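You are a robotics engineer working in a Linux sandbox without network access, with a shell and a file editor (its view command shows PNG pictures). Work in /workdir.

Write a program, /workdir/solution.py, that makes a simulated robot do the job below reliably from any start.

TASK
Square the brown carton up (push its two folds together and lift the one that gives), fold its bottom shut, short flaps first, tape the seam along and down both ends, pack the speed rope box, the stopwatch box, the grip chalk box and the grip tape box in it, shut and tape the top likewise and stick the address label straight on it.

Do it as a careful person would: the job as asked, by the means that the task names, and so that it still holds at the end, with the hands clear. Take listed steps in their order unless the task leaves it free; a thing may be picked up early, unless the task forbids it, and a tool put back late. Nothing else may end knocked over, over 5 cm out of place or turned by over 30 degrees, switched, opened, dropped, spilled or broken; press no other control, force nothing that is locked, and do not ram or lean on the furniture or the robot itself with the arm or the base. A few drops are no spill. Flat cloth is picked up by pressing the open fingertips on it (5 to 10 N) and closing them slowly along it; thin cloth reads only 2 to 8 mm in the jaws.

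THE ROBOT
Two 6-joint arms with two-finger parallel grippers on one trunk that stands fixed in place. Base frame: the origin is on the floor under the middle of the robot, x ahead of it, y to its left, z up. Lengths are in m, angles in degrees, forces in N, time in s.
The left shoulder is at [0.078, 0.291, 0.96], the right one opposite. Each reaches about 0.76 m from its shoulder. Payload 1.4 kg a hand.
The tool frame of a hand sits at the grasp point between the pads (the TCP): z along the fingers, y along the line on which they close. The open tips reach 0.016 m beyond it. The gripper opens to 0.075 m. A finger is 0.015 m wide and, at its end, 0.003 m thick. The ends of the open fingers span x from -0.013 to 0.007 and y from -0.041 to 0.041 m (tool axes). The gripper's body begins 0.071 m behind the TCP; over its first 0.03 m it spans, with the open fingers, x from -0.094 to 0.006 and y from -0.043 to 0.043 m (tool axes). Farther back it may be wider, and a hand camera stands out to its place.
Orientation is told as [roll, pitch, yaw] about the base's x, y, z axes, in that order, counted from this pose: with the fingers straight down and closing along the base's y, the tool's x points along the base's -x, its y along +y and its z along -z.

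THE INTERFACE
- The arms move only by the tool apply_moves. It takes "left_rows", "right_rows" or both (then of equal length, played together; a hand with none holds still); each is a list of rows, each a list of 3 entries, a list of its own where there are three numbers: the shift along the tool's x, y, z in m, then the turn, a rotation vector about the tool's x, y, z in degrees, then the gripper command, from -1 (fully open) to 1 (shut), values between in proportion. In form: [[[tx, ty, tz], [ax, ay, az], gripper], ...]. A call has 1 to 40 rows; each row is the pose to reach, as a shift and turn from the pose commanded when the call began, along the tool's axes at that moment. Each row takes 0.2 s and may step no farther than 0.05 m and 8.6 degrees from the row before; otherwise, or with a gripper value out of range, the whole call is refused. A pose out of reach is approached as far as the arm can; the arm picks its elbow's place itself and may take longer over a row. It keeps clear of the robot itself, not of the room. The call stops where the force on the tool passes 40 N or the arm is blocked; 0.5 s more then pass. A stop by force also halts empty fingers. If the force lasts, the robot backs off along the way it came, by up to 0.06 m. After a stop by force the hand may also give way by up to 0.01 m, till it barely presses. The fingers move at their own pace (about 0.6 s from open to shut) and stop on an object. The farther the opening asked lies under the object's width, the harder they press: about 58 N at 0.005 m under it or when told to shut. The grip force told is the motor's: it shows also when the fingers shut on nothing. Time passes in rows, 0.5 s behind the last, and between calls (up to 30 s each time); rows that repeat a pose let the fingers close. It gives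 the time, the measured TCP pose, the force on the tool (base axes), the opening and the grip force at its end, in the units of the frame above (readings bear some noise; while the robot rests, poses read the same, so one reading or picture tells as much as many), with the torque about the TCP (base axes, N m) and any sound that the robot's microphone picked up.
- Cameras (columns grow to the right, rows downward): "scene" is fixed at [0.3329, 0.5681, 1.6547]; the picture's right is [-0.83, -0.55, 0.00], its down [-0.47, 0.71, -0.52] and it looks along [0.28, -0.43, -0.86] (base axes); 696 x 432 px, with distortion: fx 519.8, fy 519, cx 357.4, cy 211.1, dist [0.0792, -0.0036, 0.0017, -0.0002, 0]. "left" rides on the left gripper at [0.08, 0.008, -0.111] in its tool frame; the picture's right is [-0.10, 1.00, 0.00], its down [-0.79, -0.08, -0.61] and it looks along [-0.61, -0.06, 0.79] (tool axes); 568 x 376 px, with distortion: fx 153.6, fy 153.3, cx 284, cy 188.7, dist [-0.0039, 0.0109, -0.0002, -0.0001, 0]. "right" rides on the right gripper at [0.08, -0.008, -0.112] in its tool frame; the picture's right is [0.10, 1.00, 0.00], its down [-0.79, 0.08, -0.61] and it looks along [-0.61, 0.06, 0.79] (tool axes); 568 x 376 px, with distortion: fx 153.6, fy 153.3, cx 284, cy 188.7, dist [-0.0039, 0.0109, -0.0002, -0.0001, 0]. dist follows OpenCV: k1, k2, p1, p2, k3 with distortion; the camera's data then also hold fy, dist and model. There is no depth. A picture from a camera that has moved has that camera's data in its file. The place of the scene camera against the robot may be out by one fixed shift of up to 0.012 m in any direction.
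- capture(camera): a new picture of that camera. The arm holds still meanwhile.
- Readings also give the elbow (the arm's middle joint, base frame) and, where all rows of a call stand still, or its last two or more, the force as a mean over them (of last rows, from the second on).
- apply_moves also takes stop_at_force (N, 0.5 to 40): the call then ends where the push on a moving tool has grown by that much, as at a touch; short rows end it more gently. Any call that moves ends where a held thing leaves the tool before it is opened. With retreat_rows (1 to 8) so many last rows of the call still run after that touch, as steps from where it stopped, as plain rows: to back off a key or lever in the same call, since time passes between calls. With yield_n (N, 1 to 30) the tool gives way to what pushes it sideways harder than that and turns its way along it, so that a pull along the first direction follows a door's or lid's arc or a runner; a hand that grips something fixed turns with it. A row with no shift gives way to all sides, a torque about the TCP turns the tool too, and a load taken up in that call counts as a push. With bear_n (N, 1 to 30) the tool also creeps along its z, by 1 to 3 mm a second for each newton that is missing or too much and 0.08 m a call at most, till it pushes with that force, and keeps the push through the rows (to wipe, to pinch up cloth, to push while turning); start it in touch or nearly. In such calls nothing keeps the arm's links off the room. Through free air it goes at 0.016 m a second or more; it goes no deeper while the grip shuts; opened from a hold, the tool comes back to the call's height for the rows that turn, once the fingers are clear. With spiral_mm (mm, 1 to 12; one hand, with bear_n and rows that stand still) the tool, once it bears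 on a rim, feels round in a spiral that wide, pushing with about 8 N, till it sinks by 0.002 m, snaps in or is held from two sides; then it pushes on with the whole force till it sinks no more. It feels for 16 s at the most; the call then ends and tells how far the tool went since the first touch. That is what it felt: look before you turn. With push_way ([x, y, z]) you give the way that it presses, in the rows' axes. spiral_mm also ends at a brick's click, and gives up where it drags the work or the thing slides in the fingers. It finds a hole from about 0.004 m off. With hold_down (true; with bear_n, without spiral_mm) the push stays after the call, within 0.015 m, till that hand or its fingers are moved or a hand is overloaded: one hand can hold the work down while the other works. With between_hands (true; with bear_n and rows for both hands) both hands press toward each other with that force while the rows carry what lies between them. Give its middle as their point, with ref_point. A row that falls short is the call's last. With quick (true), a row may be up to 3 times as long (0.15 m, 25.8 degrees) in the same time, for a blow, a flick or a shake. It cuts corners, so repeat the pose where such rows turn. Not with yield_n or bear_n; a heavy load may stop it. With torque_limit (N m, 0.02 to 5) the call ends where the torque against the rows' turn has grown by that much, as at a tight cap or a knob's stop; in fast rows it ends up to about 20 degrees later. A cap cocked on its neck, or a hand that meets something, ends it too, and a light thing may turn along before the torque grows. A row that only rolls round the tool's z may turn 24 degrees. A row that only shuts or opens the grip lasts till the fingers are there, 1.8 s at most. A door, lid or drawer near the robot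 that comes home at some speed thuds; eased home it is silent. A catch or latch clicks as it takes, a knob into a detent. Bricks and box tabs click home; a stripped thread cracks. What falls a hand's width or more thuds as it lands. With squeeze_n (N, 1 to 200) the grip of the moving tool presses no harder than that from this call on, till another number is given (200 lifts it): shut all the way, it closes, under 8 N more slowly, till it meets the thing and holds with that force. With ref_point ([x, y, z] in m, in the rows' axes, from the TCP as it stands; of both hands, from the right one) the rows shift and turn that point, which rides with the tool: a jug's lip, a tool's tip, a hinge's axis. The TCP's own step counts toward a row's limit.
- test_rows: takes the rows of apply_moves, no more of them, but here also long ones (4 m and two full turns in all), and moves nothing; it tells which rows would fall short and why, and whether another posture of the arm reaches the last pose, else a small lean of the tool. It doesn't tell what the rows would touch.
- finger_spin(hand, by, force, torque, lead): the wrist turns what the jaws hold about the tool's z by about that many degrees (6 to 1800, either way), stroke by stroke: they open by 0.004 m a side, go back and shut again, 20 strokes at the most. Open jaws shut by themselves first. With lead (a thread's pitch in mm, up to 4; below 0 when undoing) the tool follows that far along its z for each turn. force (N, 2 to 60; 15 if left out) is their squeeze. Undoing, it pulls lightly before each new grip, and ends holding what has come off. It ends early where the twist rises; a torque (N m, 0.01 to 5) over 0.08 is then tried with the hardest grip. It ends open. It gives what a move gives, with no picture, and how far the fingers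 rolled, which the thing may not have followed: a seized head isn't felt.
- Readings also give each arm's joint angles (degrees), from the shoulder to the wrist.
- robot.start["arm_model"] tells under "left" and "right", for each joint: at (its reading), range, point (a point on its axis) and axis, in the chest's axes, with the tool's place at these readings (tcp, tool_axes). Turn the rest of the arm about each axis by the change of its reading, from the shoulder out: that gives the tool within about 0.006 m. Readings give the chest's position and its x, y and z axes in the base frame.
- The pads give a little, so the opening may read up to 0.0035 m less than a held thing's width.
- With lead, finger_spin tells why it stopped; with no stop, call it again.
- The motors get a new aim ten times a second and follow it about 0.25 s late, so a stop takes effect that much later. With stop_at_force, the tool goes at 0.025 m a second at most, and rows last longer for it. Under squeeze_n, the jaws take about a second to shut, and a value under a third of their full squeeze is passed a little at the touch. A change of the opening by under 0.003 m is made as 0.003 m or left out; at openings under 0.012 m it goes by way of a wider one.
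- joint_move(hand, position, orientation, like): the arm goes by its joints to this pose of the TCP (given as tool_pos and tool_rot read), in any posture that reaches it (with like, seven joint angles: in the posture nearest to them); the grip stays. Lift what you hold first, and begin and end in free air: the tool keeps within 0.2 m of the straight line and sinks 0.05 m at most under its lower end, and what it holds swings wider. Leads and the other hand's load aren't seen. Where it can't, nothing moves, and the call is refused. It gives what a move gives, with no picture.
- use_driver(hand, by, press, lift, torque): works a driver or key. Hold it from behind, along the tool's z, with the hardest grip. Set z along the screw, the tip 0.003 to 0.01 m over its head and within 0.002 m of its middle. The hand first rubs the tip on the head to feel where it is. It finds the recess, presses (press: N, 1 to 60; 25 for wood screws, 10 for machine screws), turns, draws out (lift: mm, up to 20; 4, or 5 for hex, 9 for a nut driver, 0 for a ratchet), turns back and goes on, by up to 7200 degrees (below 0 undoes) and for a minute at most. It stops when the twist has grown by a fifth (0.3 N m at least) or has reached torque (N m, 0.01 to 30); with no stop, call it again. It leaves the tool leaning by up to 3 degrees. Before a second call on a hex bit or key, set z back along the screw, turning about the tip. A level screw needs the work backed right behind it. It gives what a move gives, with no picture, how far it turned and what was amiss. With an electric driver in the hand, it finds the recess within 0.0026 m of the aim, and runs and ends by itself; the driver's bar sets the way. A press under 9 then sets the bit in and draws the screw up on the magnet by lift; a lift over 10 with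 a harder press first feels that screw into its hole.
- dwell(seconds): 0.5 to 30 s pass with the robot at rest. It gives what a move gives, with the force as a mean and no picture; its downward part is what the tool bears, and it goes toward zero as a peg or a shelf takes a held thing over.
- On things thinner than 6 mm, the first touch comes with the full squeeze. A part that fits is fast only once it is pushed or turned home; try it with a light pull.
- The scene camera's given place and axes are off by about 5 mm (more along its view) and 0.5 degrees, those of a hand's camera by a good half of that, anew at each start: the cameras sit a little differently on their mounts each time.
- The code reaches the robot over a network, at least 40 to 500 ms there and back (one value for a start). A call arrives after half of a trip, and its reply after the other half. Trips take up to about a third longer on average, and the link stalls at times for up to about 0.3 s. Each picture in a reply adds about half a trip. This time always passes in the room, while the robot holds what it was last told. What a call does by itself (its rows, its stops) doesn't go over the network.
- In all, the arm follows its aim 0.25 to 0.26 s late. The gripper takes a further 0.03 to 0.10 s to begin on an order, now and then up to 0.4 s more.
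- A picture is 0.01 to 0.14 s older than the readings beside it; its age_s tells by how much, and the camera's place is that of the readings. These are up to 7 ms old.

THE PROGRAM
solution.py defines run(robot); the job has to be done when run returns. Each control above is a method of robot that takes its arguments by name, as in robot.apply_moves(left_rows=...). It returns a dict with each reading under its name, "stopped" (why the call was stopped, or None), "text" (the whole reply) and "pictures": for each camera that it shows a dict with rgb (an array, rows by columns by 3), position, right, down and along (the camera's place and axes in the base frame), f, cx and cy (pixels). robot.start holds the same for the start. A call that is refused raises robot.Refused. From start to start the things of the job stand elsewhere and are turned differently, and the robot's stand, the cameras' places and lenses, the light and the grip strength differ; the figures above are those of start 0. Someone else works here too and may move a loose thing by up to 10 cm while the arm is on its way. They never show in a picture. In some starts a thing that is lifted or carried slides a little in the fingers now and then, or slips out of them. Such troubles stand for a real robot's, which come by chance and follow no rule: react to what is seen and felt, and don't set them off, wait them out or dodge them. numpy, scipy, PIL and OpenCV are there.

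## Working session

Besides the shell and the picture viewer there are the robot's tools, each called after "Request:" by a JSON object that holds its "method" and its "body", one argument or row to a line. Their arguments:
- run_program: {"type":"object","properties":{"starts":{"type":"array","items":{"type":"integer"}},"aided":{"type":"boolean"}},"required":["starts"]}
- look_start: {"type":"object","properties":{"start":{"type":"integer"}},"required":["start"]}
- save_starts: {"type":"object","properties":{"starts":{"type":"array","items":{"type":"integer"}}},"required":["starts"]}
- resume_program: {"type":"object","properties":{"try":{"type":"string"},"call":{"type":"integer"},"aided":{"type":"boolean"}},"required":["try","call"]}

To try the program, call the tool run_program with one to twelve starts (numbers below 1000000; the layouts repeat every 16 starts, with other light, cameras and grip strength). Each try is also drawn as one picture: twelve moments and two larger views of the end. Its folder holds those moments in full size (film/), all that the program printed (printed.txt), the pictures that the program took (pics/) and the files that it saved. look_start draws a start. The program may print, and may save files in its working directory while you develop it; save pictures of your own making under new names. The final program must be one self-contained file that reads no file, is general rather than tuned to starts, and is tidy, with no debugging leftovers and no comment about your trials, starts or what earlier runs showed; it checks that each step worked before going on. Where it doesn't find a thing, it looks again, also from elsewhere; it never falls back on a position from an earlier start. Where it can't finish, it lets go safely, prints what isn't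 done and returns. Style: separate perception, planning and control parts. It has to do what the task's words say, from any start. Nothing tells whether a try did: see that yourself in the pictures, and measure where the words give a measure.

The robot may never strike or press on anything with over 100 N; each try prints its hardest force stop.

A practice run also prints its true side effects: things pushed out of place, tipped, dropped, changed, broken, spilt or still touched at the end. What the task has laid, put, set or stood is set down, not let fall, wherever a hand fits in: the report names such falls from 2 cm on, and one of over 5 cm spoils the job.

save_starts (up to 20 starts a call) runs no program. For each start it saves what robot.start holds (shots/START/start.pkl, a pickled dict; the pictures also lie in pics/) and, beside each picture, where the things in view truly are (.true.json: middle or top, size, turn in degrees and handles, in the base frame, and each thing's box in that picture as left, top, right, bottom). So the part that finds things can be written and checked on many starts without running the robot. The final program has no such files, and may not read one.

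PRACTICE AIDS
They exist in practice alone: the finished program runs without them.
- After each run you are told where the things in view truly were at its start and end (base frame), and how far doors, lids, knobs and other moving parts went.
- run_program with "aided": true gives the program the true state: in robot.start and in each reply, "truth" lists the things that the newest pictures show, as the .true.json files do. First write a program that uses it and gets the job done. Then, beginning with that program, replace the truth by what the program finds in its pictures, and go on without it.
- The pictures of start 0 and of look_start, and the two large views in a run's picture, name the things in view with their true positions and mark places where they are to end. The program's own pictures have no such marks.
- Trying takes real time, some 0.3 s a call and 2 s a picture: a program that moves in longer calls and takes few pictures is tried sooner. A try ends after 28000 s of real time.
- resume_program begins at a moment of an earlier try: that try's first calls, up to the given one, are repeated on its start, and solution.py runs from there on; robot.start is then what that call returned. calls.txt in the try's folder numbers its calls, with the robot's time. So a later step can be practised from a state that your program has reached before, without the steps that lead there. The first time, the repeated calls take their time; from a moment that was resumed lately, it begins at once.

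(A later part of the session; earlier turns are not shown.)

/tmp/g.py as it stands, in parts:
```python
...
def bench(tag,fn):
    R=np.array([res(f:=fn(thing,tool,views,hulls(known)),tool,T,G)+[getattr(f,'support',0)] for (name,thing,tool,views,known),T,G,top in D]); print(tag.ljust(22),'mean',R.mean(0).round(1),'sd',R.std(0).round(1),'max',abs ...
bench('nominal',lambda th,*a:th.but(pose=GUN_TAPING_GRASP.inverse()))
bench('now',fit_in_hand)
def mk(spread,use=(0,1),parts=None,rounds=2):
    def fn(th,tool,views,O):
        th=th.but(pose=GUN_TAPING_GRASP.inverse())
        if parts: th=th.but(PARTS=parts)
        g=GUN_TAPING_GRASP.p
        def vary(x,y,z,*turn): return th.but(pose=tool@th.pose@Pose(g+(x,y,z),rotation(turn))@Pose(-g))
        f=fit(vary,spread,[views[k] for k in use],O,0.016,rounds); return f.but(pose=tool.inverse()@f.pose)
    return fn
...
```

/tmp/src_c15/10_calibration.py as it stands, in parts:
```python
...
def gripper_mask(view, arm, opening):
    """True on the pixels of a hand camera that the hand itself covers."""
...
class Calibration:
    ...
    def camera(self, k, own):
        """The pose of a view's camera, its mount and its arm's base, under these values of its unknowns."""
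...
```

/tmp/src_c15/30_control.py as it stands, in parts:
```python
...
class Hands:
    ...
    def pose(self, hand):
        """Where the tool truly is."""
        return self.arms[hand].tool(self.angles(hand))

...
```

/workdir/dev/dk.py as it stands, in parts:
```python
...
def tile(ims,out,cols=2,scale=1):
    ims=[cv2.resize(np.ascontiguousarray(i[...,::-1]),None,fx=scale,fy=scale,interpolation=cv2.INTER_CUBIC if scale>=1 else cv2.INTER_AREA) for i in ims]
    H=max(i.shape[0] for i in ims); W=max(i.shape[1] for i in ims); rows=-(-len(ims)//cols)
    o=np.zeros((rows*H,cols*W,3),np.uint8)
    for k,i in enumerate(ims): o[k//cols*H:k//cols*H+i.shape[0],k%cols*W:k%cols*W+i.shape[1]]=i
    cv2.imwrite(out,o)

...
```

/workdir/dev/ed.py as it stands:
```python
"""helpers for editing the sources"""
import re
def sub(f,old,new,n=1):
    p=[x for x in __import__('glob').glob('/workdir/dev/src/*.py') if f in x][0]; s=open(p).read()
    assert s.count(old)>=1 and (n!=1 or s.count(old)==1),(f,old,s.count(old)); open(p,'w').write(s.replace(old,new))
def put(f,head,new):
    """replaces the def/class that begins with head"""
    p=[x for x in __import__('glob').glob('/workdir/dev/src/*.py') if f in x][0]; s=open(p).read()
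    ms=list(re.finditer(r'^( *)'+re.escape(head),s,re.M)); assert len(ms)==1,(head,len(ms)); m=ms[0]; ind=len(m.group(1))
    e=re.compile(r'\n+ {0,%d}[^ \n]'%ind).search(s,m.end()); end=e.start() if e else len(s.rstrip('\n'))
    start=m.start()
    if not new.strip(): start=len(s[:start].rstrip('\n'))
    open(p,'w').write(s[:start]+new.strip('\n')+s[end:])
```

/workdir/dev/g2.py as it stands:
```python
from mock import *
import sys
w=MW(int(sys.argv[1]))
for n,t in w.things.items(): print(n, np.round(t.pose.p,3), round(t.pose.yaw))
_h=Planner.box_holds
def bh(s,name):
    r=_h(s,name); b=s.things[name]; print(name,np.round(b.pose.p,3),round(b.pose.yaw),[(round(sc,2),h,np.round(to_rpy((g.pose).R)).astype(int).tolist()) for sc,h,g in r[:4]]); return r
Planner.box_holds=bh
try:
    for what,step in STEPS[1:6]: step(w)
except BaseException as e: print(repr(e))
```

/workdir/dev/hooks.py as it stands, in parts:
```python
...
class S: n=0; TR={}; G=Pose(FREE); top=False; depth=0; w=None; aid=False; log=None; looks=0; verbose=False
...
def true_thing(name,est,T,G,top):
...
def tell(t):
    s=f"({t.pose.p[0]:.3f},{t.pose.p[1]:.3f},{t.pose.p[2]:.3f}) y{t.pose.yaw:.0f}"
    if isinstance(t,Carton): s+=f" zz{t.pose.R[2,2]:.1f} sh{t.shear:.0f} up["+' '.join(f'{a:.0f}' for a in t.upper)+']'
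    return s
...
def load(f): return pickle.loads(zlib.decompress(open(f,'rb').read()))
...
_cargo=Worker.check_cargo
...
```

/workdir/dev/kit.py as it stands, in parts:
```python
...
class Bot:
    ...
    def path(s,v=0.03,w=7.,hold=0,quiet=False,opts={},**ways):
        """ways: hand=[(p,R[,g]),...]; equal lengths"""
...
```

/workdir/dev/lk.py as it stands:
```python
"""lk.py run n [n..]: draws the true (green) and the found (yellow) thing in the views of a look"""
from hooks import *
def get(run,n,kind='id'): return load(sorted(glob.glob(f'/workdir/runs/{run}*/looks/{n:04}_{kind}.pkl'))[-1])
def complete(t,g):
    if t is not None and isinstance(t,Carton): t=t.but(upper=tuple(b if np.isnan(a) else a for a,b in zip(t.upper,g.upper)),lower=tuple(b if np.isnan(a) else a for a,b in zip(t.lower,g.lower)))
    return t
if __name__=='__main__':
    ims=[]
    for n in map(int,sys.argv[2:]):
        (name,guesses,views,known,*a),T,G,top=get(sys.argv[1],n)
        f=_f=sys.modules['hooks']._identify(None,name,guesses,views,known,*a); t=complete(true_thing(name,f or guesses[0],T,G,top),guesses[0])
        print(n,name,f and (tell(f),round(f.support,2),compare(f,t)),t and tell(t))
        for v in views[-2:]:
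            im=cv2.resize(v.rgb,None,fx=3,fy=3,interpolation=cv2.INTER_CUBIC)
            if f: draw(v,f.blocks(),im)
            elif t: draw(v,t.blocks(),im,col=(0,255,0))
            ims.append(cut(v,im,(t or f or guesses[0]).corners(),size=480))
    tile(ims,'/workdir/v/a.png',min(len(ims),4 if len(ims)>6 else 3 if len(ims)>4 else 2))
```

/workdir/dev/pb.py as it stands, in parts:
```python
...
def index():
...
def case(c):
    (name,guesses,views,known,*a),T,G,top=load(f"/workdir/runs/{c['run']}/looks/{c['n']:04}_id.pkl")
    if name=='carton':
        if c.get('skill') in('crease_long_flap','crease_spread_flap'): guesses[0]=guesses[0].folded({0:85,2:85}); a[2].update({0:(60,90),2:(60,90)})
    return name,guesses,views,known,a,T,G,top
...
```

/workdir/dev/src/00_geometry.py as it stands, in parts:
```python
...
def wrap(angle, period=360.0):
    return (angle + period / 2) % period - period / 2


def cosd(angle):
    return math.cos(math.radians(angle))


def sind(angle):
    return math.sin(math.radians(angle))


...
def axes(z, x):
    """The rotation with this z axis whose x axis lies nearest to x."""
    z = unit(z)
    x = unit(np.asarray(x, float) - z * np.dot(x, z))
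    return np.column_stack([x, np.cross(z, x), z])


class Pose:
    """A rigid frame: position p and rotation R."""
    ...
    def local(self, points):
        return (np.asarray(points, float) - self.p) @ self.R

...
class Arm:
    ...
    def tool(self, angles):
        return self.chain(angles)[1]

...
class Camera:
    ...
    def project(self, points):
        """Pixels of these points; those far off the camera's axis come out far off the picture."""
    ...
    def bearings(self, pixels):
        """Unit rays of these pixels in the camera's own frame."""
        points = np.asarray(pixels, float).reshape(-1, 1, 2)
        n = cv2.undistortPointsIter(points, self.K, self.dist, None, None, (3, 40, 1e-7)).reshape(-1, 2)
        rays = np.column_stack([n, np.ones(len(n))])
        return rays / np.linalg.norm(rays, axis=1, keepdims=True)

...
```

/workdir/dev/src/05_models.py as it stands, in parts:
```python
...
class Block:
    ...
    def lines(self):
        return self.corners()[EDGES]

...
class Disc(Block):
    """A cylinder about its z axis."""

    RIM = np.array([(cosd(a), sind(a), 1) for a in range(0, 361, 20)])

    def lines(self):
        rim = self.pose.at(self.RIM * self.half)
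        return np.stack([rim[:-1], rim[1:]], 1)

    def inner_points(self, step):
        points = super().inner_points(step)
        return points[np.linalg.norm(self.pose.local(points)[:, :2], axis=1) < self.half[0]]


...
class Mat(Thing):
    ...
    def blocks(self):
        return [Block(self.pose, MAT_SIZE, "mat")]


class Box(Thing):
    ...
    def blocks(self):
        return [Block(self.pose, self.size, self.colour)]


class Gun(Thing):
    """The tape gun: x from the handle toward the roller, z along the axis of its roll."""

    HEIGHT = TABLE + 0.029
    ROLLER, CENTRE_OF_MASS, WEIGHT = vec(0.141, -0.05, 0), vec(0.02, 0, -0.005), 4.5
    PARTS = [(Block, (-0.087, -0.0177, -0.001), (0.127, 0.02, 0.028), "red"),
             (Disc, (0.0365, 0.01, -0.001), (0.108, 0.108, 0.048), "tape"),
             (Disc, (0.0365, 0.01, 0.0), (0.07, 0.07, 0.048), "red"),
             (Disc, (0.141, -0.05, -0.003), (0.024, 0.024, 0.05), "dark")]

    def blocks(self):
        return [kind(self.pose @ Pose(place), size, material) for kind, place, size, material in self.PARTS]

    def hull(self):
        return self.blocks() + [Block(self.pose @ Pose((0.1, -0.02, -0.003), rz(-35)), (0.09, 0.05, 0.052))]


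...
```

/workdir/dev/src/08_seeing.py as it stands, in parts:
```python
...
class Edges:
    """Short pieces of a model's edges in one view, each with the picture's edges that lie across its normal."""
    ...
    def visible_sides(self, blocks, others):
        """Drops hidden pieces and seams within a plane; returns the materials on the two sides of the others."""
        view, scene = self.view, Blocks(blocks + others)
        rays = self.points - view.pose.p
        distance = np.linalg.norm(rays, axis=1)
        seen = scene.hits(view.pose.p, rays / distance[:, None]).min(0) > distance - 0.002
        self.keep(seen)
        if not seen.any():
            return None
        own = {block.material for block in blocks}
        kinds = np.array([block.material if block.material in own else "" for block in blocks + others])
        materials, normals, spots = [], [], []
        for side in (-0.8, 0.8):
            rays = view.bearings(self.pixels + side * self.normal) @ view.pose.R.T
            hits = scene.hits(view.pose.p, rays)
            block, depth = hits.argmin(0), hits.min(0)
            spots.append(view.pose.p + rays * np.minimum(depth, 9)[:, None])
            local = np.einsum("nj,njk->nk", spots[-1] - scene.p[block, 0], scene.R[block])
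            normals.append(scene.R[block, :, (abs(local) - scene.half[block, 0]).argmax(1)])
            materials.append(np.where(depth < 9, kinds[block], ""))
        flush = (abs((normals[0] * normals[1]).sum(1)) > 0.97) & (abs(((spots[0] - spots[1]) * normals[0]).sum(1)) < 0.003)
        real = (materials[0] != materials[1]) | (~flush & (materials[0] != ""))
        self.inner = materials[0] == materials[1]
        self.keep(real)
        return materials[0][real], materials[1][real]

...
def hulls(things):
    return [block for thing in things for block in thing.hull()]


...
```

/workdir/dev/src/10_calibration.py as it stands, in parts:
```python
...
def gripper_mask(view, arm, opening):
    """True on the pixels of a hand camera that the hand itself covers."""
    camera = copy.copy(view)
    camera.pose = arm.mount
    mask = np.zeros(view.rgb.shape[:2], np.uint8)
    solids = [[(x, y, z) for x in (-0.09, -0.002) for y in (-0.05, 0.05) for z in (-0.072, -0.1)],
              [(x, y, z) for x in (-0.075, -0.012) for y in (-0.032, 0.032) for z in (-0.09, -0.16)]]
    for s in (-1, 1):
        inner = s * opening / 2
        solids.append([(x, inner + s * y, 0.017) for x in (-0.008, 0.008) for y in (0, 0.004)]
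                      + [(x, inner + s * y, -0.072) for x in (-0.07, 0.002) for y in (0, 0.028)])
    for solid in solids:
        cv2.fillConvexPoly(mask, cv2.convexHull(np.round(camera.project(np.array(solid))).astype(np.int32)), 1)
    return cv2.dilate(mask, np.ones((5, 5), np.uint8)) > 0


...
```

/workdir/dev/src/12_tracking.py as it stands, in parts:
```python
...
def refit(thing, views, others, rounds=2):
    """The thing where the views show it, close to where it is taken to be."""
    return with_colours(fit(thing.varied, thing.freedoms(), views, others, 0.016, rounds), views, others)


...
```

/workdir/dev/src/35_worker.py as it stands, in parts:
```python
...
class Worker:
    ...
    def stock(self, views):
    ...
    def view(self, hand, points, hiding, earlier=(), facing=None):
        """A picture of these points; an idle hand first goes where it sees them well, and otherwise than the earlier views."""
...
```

View /workdir/v/a.png

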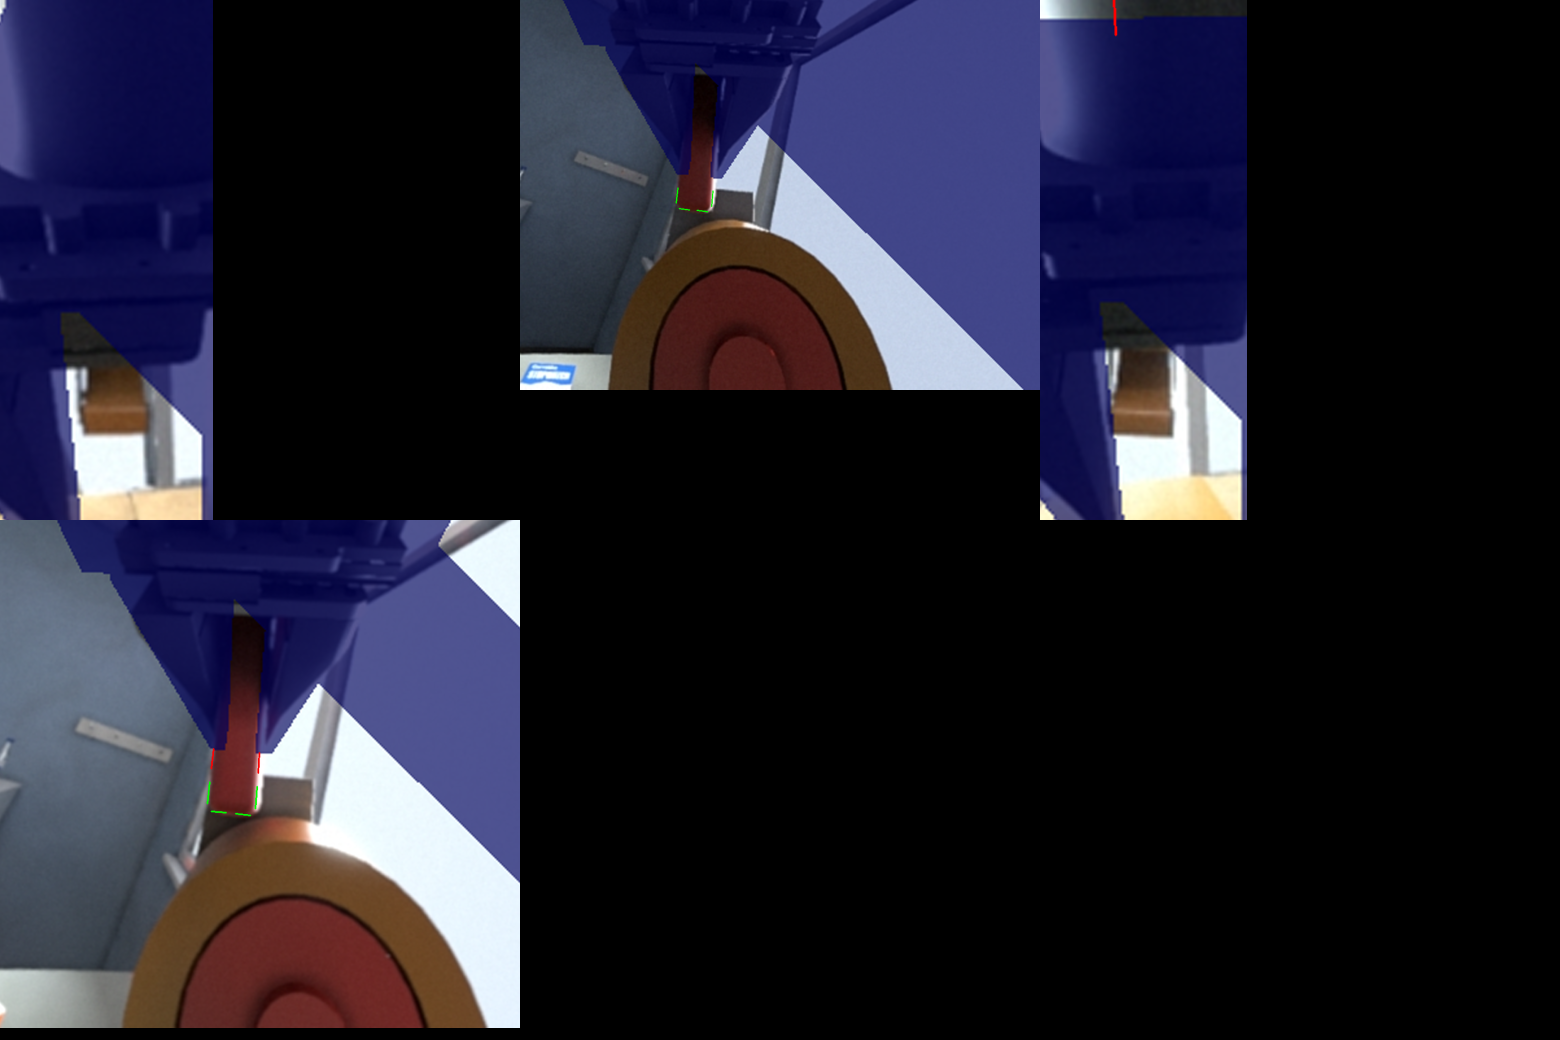

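```bash
cd /workdir/dev; export OMP_NUM_THREADS=1 OPENBLAS_NUM_THREADS=1; grep -n "def project" -B2 -A22 src/00_geometry.py; cat > /tmp/q.py <<'EOF'
import sys; sys.path.insert(0,'/workdir/dev')
from pb import *
(name,thing,tool,views,known),T,G,top=load('/workdir/runs/102_start10/looks/0236_cargo.pkl')
k=Edges.keep
def keep(s,w): print(np.bincount(np.searchsorted([12,30,48,66],s.line,'right')),'->',int(np.sum(w))); k(s,w)
Edges.keep=keep
g=thing.but(pose=tool@thing.pose); v=views[1]; e=Edges(v,g.blocks(),hulls(known),0.01); print(e.line)
print(v.project(g.blocks()[1].lines()[:,0]).round()); print(g.pose.local(v.pose.p))
EOF
python /tmp/q.py;  cat /tmp/pb.out | cut -c1-140
```

```text
231-        self.dist = np.array(picture.get("dist", [0] * 5), float)
232-
233:    def project(self, points):
234-        """Pixels of these points; those far off the camera's axis come out far off the picture."""
235-        c = self.pose.local(points)
236-        ahead = c[..., 2] > 0.35 * np.linalg.norm(c, axis=-1)
237-        x, y = np.moveaxis(c[..., :2] / np.where(ahead, c[..., 2], 1.0)[..., None], -1, 0)
238-        k1, k2, p1, p2, k3 = self.dist
239-        r = x * x + y * y
240-        gain = 1 + r * (k1 + r * (k2 + r * k3))
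241-        u = x * gain + 2 * p1 * x * y + p2 * (r + 2 * x * x)
242-        v = y * gain + p1 * (r + 2 * y * y) + 2 * p2 * x * y
243-        pixels = np.stack([u * self.K[0, 0] + self.K[0, 2], v * self.K[1, 1] + self.K[1, 2]], -1)
244-        return np.where(ahead[..., None], pixels, -1e4)
245-
246-    def bearings(self, pixels):
247-        """Unit rays of these pixels in the camera's own frame."""
248-        points = np.asarray(pixels, float).reshape(-1, 1, 2)
249-        n = cv2.undistortPointsIter(points, self.K, self.dist, None, None, (3, 40, 1e-7)).reshape(-1, 2)
250-        rays = np.column_stack([n, np.ones(len(n))])
251-        return rays / np.linalg.norm(rays, axis=1, keepdims=True)
252-
253-    def on_level(self, pixels, z):
254-        rays = self.bearings(pixels) @ self.pose.R.T
255-        return self.pose.p + rays * ((z - self.pose.p[2]) / rays[:, 2])[:, None]
[52 36 18 18] -> 103
[49 36 18] -> 39
[11 19  9] -> 32
[ 4 19  9] -> 4
[ 5  9 10 10]
[[ 243. -224.]
 [ 188. -225.]
 [ 146. -180.]
 [ 128. -110.]
 [ 128.  -40.]
 [ 141.   18.]
 [ 162.   64.]
 [ 187.   96.]
 [ 216.  116.]
 [ 246.  125.]
 [ 276.  123.]
 [ 303.  109.]
 [ 325.   85.]
 [ 342.   50.]
 [ 350.    4.]
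 [ 347.  -52.]
 [ 330. -116.]
 [ 294. -181.]]
[-0.025 -0.011  0.129]
```

```bash
cd /workdir/dev; export OMP_NUM_THREADS=1 OPENBLAS_NUM_THREADS=1; cat > /tmp/e.py <<'EOF'
import sys; sys.path.insert(0,'/workdir/dev')
from ed import *
sub('10_','''    for solid in solids:
        cv2.fillConvexPoly(mask, cv2.convexHull(np.round(camera.project(np.array(solid))).astype(np.int32)), 1)
''','''    for solid in solids:
        pixels = camera.project(np.vstack([np.linspace(*ends, 8) for ends in itertools.combinations(solid, 2)]))
        cv2.fillConvexPoly(mask, cv2.convexHull(np.round(pixels[pixels[:, 0] > -5000]).astype(np.int32)), 1)
''')
sub('08_','''            rays = view.bearings(self.pixels + side * self.normal) @ view.pose.R.T''','''            rays = view.bearings(self.pixels + side * self.normal * np.maximum(1, 0.2 / distance[seen, None])) @ view.pose.R.T''')
sub('05_','RIM = np.array([(cosd(a), sind(a), 1) for a in range(0, 361, 20)])','RIM = np.array([(1.005 * cosd(a), 1.005 * sind(a), 1) for a in range(0, 361, 15)])')
EOF
python /tmp/e.py; cat b5.py; cat sv.py | head -40; cat > /tmp/q.py <<'EOF'
import sys; sys.path.insert(0,'/workdir/dev')
from pb import *
(views,arms),T,G,top=load(glob.glob('/workdir/runs/103_start4/looks/*stock.pkl')[0]); ims=[]
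for v in views[:2]:
    m=gripper_mask(v,arms[v.name],0.075); ims+=[np.where(h[...,None],v.rgb//2+np.uint8([0,0,100]),v.rgb)[::-1,::-1] for h in (v.hidden,m)]; print(v.hidden.mean(),m.mean())
tile(ims,'/workdir/v/a.png',2)
EOF
python /tmp/q.py; cat /tmp/pb.out | cut -c1-140
```

```text
from sv import *
for k in eval(sys.argv[1]):
    V,arms,T=raw(k); o=things(T); t0=time.time(); s=f'{k:2}'; W=take_stock(arms,V); o['tape gun']=o['gun']; o['label feeder']=o['feeder']
    N_=[n for n in ['carton','tape gun',*Box.KINDS] if W.get(n)]; G=gauge([W[n] for n in N_],[o[n] for n in N_]); o={n:t.but(pose=G@t.pose) for n,t in o.items()}
    for n,f in W.items(): s+=' |'+(' none' if f is None else err(f,o[n],180 if "box" in n else 360) if n in o else f'{n[0]} {f.pose.yaw-G.yaw:4.1f}')
    print(s,round(time.time()-t0),flush=True)
    for v in V: v.cache={}
    pickle.dump((V,arms,T,W,G),open(f'/workdir/dev/cal/sw{k}.pkl','wb'))
import sys; sys.path.insert(0,'/workdir/dev')
from dk import *
def raw(k):
    V,arms,T=pickle.load(open(f'/workdir/runs/{"078" if k<8 else "079"}_start{k}/survey.pkl','rb')); V=V[:24]
    for h in HANDS: m=arms[h].mount; arms[h]=Arm(h); arms[h].mount=arms[h].nominal_mount=m
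    for v in V: v.angles=v.joints-Arm.FLEX*arms[v.name].weight(v.joints)
    for i,v in enumerate(V):
        v.cache={}; o=V[i^1]; own=arm_balls(arms[v.name],v.joints,0.075); oth=arm_balls(arms[o.name],o.joints,0.075)
        v.mark_robot(np.vstack([own[-11:],oth]))
    for h in HANDS:
        n=np.median(np.vstack([v.table_tints() for v in V if v.name==h]),0)
        for v in V:
            if v.name==h: v.balance(n)
    return V,arms,T
def calibrated(k,redo=False):
    f=f'/tmp/sv{k}.pkl'
    if redo or not os.path.exists(f):
        V,arms,T=raw(k); t=time.time(); n=calibrate_arms(arms,V)
        pickle.dump((V,arms,T),open(f,'wb'))
    return pickle.load(open(f,'rb'))
def err(a,b,per=360): return f"{(a.pose.p[0]-b.pose.p[0])*1e3:3.0f},{(a.pose.p[1]-b.pose.p[1])*1e3:3.0f},{wrap(a.pose.yaw-b.pose.yaw,per):4.1f}"

def gauge(W,o):
    """rigid map from the truth's frame into the program's, from things found (list) and true (list)"""
    a=np.array([t.pose.p[:2] for t in o]); b=np.array([t.pose.p[:2] for t in W]); w=np.ones(len(a))
    for _ in range(12):
        ma,mb=w@a/w.sum(),w@b/w.sum(); A_,B_=a-ma,b-mb; yaw=atand(w@(A_[:,0]*B_[:,1]-A_[:,1]*B_[:,0]),w@(A_*B_).sum(1))
        G=Pose((*(mb-rz(yaw)[:2,:2]@ma),0),rz(yaw)); w=1/(1+(np.linalg.norm(G.at(np.c_[a,0*a[:,0]])[:,:2]-b,axis=1)/0.003)**2)
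    return G
0.4684316002397363 0.1747312331435421
0.4388906577764459 0.1706482244531016
```

View /workdir/v/a.png

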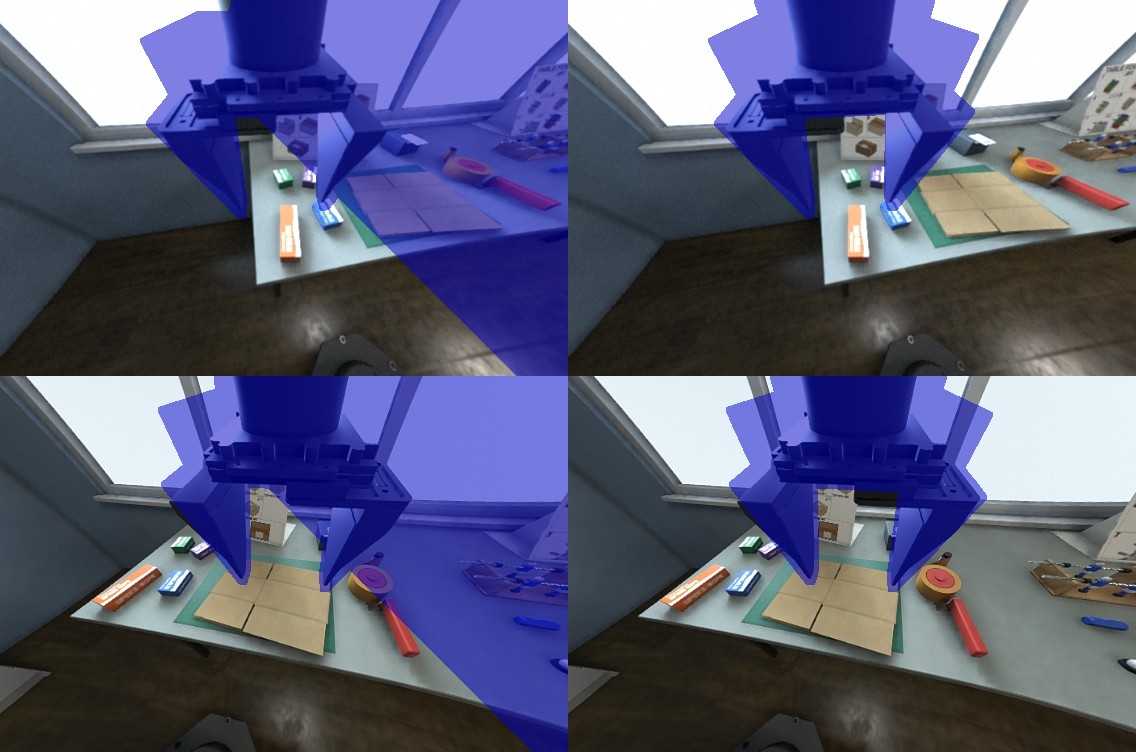

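```bash
cd /workdir/dev; export OMP_NUM_THREADS=1 OPENBLAS_NUM_THREADS=1; cat >> hooks.py <<'EOF'
def unmask(views):
    """dumps up to run 103 bear a mask that was too large"""
    for v in views:
        if v.hidden.mean()<0.33: continue
        arm=Arm(v.name); cam=Pose((0.08,-0.008*SIDE[v.name],-0.111),axes((-0.61,0.06*SIDE[v.name],0.79),(-0.79,0.08*SIDE[v.name],-0.61))); 
        arm.mount=S.mounts[v.name]; left=np.arange(v.hidden.shape[1])>330
        ms=[gripper_mask(v,arm,o) for o in np.linspace(0,0.075,16)]; m=min(ms,key=lambda m:(m!=v.hidden)[:330,left].sum())
        v.clear_to=np.where(m,0,np.where(v.hidden,9,v.clear_to)).astype(np.float32); v.hidden=m
S.mounts={h:a.mount for h,a in pickle.load(open('/workdir/dev/cal/sw0.pkl','rb'))[1].items()}
_load=load
def load(f):
    d=_load(f)
    for x in d[0]:
        if type(x) is list and x and isinstance(x[0],View): unmask(x)
    return d
EOF
sed -i 's/; cam=Pose((0.08.*$//' hooks.py; python /tmp/g.py;  cat /tmp/pb.out | cut -c1-140
```

```text
nominal                mean [-1.2  1.  -1.6 -0.8 -3.4  0.6] sd [1.3 0.8 2.4 1.3 4.6 0. ] max [ 3.  2.  6.  4. 12.  0.]
now                    mean [-3.   1.4 -1.  -1.9 -5.6  0.4] sd [1.2 0.7 1.3 1.4 3.4 0. ] max [3. 2. 3. 3. 6. 0.]
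tight                  mean [-2.6  1.4 -1.5 -0.9 -3.7  0.4] sd [1.3 0.7 1.6 1.2 3.  0. ] max [3. 2. 4. 3. 6. 0.]
tight own              mean [-2.7  1.4 -1.7 -1.2 -4.8  0.4] sd [1.3 0.7 1.8 1.3 3.7 0. ] max [3. 2. 4. 4. 8. 0.]
tight roller           mean [-2.6  1.4 -1.4 -0.9 -3.6  0.3] sd [1.1 0.7 1.5 0.8 1.6 0. ] max [2. 2. 3. 2. 3. 0.]
left roller            mean [-1.3  1.  -1.6 -0.8 -3.6  0.1] sd [1.4 0.8 1.6 1.1 2.9 0.1] max [ 3.  2.  4.  5. 14.  0.]
tight r3               mean [-2.5  1.4 -1.4 -0.9 -3.5  0.4] sd [1.3 0.7 1.6 1.2 2.9 0. ] max [3. 2. 4. 3. 6. 0.]
d 0.104 0.072          mean [ -3.1   1.7  -5.   -4.2 -15.3   0.6] sd [1.1 0.7 1.5 1.1 2.2 0.1] max [3. 2. 3. 4. 6. 0.]
d 0.108 0.074          mean [-3.9  1.4 -2.1 -1.3 -5.4  0.6] sd [1.1 0.7 1.5 1.  2.2 0.1] max [2. 2. 4. 3. 6. 0.]
d 0.104 0.076          mean [ -4.4   1.6  -4.7  -3.7 -13.8   0.4] sd [1.  0.7 1.5 1.1 2.6 0.1] max [2. 2. 3. 3. 6. 0.]
```

```bash
cd /workdir/dev; export OMP_NUM_THREADS=1 OPENBLAS_NUM_THREADS=1; cat /tmp/pb.out | cut -c1-140; python - <<'EOF'
s=open('/tmp/g.py').read(); s=s[:s.index("bench('nominal'")]+s[s.index('def mk('):s.index("P0=Gun")]
s+='''
def parts(p): return [(Block,(p[0]-0.0635,-0.0177,p[1]),(0.127,0.02,0.028),'red'),(Disc,(p[2],p[3],p[4]-0.024),(p[5],p[5],0.048),'tape'),(Disc,(p[2],p[3],p[4]-0.023),(p[6],p[6],0.048),'red'),(Block,(p[7],p[8],p[4]-0.024),(0.026,0.026,0.048),'tape')]
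C=[c for c in index() if c['name']=='tape gun' and c['run']>'102'][::4]; TB=[case(c) for c in C]
def onT(p):
    R=[]
    for name,guesses,views,known,a,T,G,top in TB:
        t=true_thing(name,guesses[0],T,G,top)
        if t: f=refit(t.but(PARTS=parts(p)[:3]+[Gun.PARTS[3]]),views,hulls(known)); R.append([*f.pose.local(t.pose.p)[:2]*1e3,wrap(t.pose.yaw-f.pose.yaw),f.support])
    print('   table',np.median(R,0).round(2),np.std(R,0).round(1))
for p in eval(sys.argv[1]):
    p=np.array(p)/1e3; bench('',mk((0.004,0.001,0.0015,0.7,5,0.7),(0,1),parts(p))); onT(p)
'''
open('/tmp/g2.py','w').write(s)
EOF
python /tmp/g2.py "[(-23.5,-1,36.5,10,23,108,74,141,-50),(-21,-1,40,9,23,108,74,141,-50),(-21,-1,40,9,25,108,74,141,-50),(-21,0,40,9,25,107,73,143,-50)]"
```

```text
                       mean [-3.7  1.4 -1.7 -0.8 -3.7  0.4] sd [1.  0.7 1.5 0.8 1.4 0.1] max [2. 2. 4. 2. 3. 0.]
   table [-0.88  2.07  0.17  0.72] [1.1 1.  0.3 0.2]
                       mean [-0.7  0.9 -1.9 -1.1 -4.6  0.4] sd [1.1 0.7 1.6 0.9 2.2 0. ] max [3. 2. 4. 2. 9. 0.]
   table [ 2.18  1.47 -0.11  0.7 ] [1.2 0.9 0.3 0.2]
                       mean [-0.4  1.  -1.  -0.4 -2.   0.4] sd [1.2 0.7 1.6 0.9 2.2 0. ] max [ 3.  2.  4.  3. 10.  0.]
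   table [ 2.29  1.41 -0.07  0.75] [1.3 0.9 0.4 0.2]
                       mean [ 0.3  1.  -1.2 -0.5 -2.5  0.4] sd [1.1 0.7 1.6 1.  2.3 0. ] max [ 3.  2.  3.  3. 10.  0.]
   table [ 2.82  1.45 -0.03  0.73] [1.3 0.9 0.3 0.2]
```

```bash
cd /workdir/dev; export OMP_NUM_THREADS=1 OPENBLAS_NUM_THREADS=1; ps aux | grep -c "pb.py"; sed -i 's/PARTS=parts(p)\[:3\]+\[Gun.PARTS\[3\]\]/PARTS=parts(p)/' /tmp/g2.py; python /tmp/g2.py "[(-22.5,-0.5,37.5,11.2,25,108,74,141,-49)]"; cat /tmp/pb.out | cut -c1-140
```

```text
4
                       mean [-2.5  1.9 -0.8 -0.2 -1.2  0.4] sd [1.1 0.7 1.5 0.8 1.4 0. ] max [2. 2. 4. 2. 3. 0.]
   table [-0.    2.85  0.56  0.74] [1.1 1.3 0.5 0.2]
```

```bash
cd /workdir/dev; export OMP_NUM_THREADS=1 OPENBLAS_NUM_THREADS=1; python /tmp/g2.py "[(-22,-0.5,38,8.5,25,108,74,141,-50)]"; cat > /tmp/e.py <<'EOF'
import sys; sys.path.insert(0,'/workdir/dev')
from ed import *
sub('05_','''(Block, (-0.087, -0.0177, -0.001), (0.127, 0.02, 0.028), "red"),
             (Disc, (0.0365, 0.01, -0.001), (0.108, 0.108, 0.048), "tape"),
             (Disc, (0.0365, 0.01, 0.0), (0.07, 0.07, 0.048), "red"),
             (Disc, (0.141, -0.05, -0.003), (0.024, 0.024, 0.05), "dark")]''','''(Block, (-0.0855, -0.0177, -0.0005), (0.127, 0.02, 0.028), "red"),
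             (Disc, (0.038, 0.0085, 0.001), (0.108, 0.108, 0.048), "tape"),
             (Disc, (0.038, 0.0085, 0.002), (0.074, 0.074, 0.048), "red"),
             (Block, (0.141, -0.05, 0.001), (0.026, 0.026, 0.048), "tape")]''')
EOF
python /tmp/e.py; grep -n "def label_place" -B1 -A18 src/20_gestures.py; grep -n "def lookout" -A42 src/25_planning.py; python cb.py label; python cb.py label 3 6 7 8 >/dev/null
```

```text
                       mean [-2.2  0.8 -1.  -0.3 -1.7  0.4] sd [1.1 0.7 1.6 0.9 2.1 0.1] max [2. 2. 4. 2. 9. 0.]
   table [ 0.69  1.19 -0.24  0.75] [1.1 0.9 0.3 0.2]
374-
375:def label_place(carton):
376-    """On the near long flap, with its long side along the seam."""
377-    return carton.pose @ Pose((0, -0.038, 0.05))
378-
379-
380-def label_press(place, x=0.025, y=0.0):
381-    return Way(at_tip(place.at(x, y, 0), axes((0, -sind(50), -cosd(50)), -Z)), SHUT, FREE, loose=True)
218:    def lookout(self, limb, other, lens, points, hiding, seen_from, facing=None):
219-        """The posture that shows these points best, past the hiding blocks and from elsewhere than the places seen from.
220-
221-        They may be of a surface that is facing some way."""
222-        arm, lens, beside, hiding = limb.arm, copy.copy(lens), other.balls(), Blocks(hiding)
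223-
224-        def worth(angles):
225-            lens.pose = arm.tool(angles) @ arm.mount
226-            rays = points - lens.pose.p
227-            distances = np.linalg.norm(rays, axis=1)
228-            rays, centres = rays / distances[:, None], beside[:, :3] - lens.pose.p
229-            along = rays @ centres.T
230-            behind_arm = ((centres ** 2).sum(1) - along ** 2 < beside[:, 3] ** 2) & (along > 0) & (along < distances[:, None])
231-            seen = lens.shows(points) & ~behind_arm.any(1) & (hiding.hits(lens.pose.p, rays).min(0, initial=9) > distances)
232-            novelty = min([1.0] + [np.linalg.norm(lens.pose.p - place) / 0.2 for place in seen_from])
233-            fullness = np.minimum(1, 0.25 / distances) * (1 if facing is None else np.maximum(0, -rays @ facing))
234-            return (seen * fullness).mean() * (0.2 + 0.8 * novelty) - abs(angles - limb.angles).max() / 600
235-
236-        obstacles, table = self.obstacles(), self.table()
237-        for angles in sorted(LOOKOUTS + [limb.angles], key=worth, reverse=True):
238-            balls = limb.at(angles).balls()
239-            if angles is limb.angles or min(clearance(balls, obstacles), clearance(balls, table) - 0.03, apart(balls, beside),
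240-                                            arm.margin(angles) / 200) > 0.04:
241-                return angles
0 101:1:702 s0.40 f0.00 moved[-1  1 -5] r[-1 -2  0] true[ 5 -2 -4] yaw-3 tilt-4
1 102:5:597 s0.02 f0.00 moved[-2  0  0] r[ 0 -1  0] true[ 159 -135  -55] yaw-20 tilt36
2 102:7:741 s0.00 f0.00 moved[0 0 0] r[0 0 0] true[ 142 -173  -55] yaw17 tilt36
3 103:11:966 s0.17 f0.00 moved[-1  1  0] r[ 0 -1  0] true[ 1 -2 -1] yaw0 tilt-3
4 103:11:984 s0.16 f0.00 moved[-1  0  0] r[ 0 -1  0] true[ 2 -2  0] yaw0 tilt-4
5 103:11:1004 s0.08 f0.00 moved[0 0 0] r[0 0 0] true[ 1 -1 -2] yaw1 tilt-6
6 103:14:883 s0.54 f0.00 moved[ 1  1 -3] r[-1 -2  0] true[ 6  1 -4] yaw-2 tilt-4
7 103:15:764 s0.60 f0.00 moved[-2  1  2] r[-1 -2  0] true[ 1 -2 -1] yaw-2 tilt-3
8 103:4:806 s0.30 f0.00 moved[-2  1 -2] r[-1 -2  0] true[ 3 -4 -3] yaw-2 tilt-4
```

View /workdir/v/a.png

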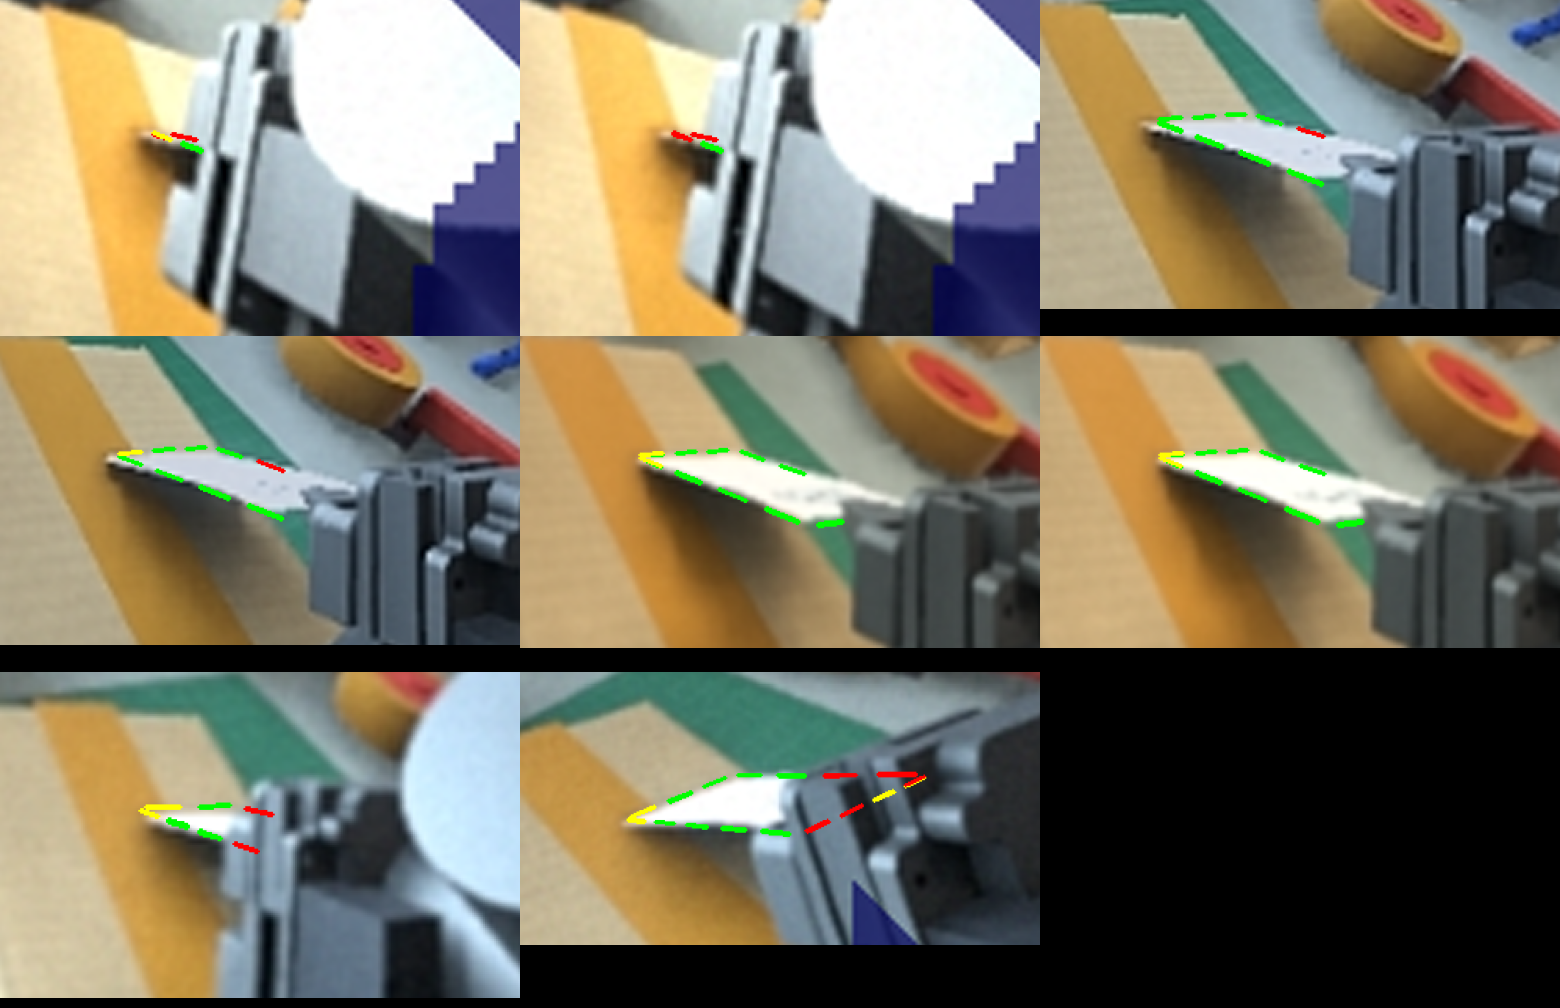

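```bash
cd /workdir/dev; export OMP_NUM_THREADS=1 OPENBLAS_NUM_THREADS=1; cat /tmp/pb.out | cut -c1-140; grep -n "^LOOKOUTS" -A4 src/25_planning.py; cat > /tmp/q.py <<'EOF'
import sys; sys.path.insert(0,'/workdir/dev')
from pb import *
for fn in ('103_start4/looks/0806','103_start14/looks/0883','103_start11/looks/0966'):
    (name,thing,tool,views,known),T,G,top=load(f'/workdir/runs/{fn}_cargo.pkl'); L=tool@thing.pose
    print(tell([k for k in known if isinstance(k,Carton)][0]),'label',L.p,L.R[:,0],L.R[:,2],'cam',views[0].pose.p,views[0].pose.R[:,2])
EOF
python /tmp/q.py
```

```text
8:LOOKOUTS = [vec(*posture) for posture in itertools.product((-15, 0, 15, 30), (-10, 12, 35), (65, 85, 105), (25, 55, 80), (60, 90, 120), (0,))]
9:LOOKOUTS += [vec(*posture) for posture in itertools.product((-5, 5, 15), (45,), (55,), (30, 55), (60, 90), (-80,))]
10-SIDE_ZONE = Block(Pose((0.5, -0.855, TABLE)), (1.0, 0.4, 0.15))
11-NOTHING = np.zeros((0, 4))
12-
13-
(0.481,-0.050,0.772) y-14 zz1.0 sh90 up[90 90 90 90] label [ 0.464 -0.082  0.851] [ 0.796 -0.185 -0.576] [ 0.56  -0.135  0.817] cam [0.319 0.209 1.08 ] [ 0.695 -0.661 -0.284]
(0.489,-0.040,0.772) y-12 zz1.0 sh90 up[90 90 90 90] label [ 0.475 -0.073  0.852] [ 0.804 -0.167 -0.571] [ 0.559 -0.117  0.821] cam [0.398 0.188 1.024] [ 0.679 -0.658 -0.327]
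(0.523,-0.064,0.772) y-30 zz1.0 sh90 up[90 90 90 90] label [ 0.498 -0.092  0.849] [ 0.712 -0.399 -0.578] [ 0.507 -0.277  0.816] cam [0.406 0.19  1.023] [ 0.679 -0.654 -0.334]
```

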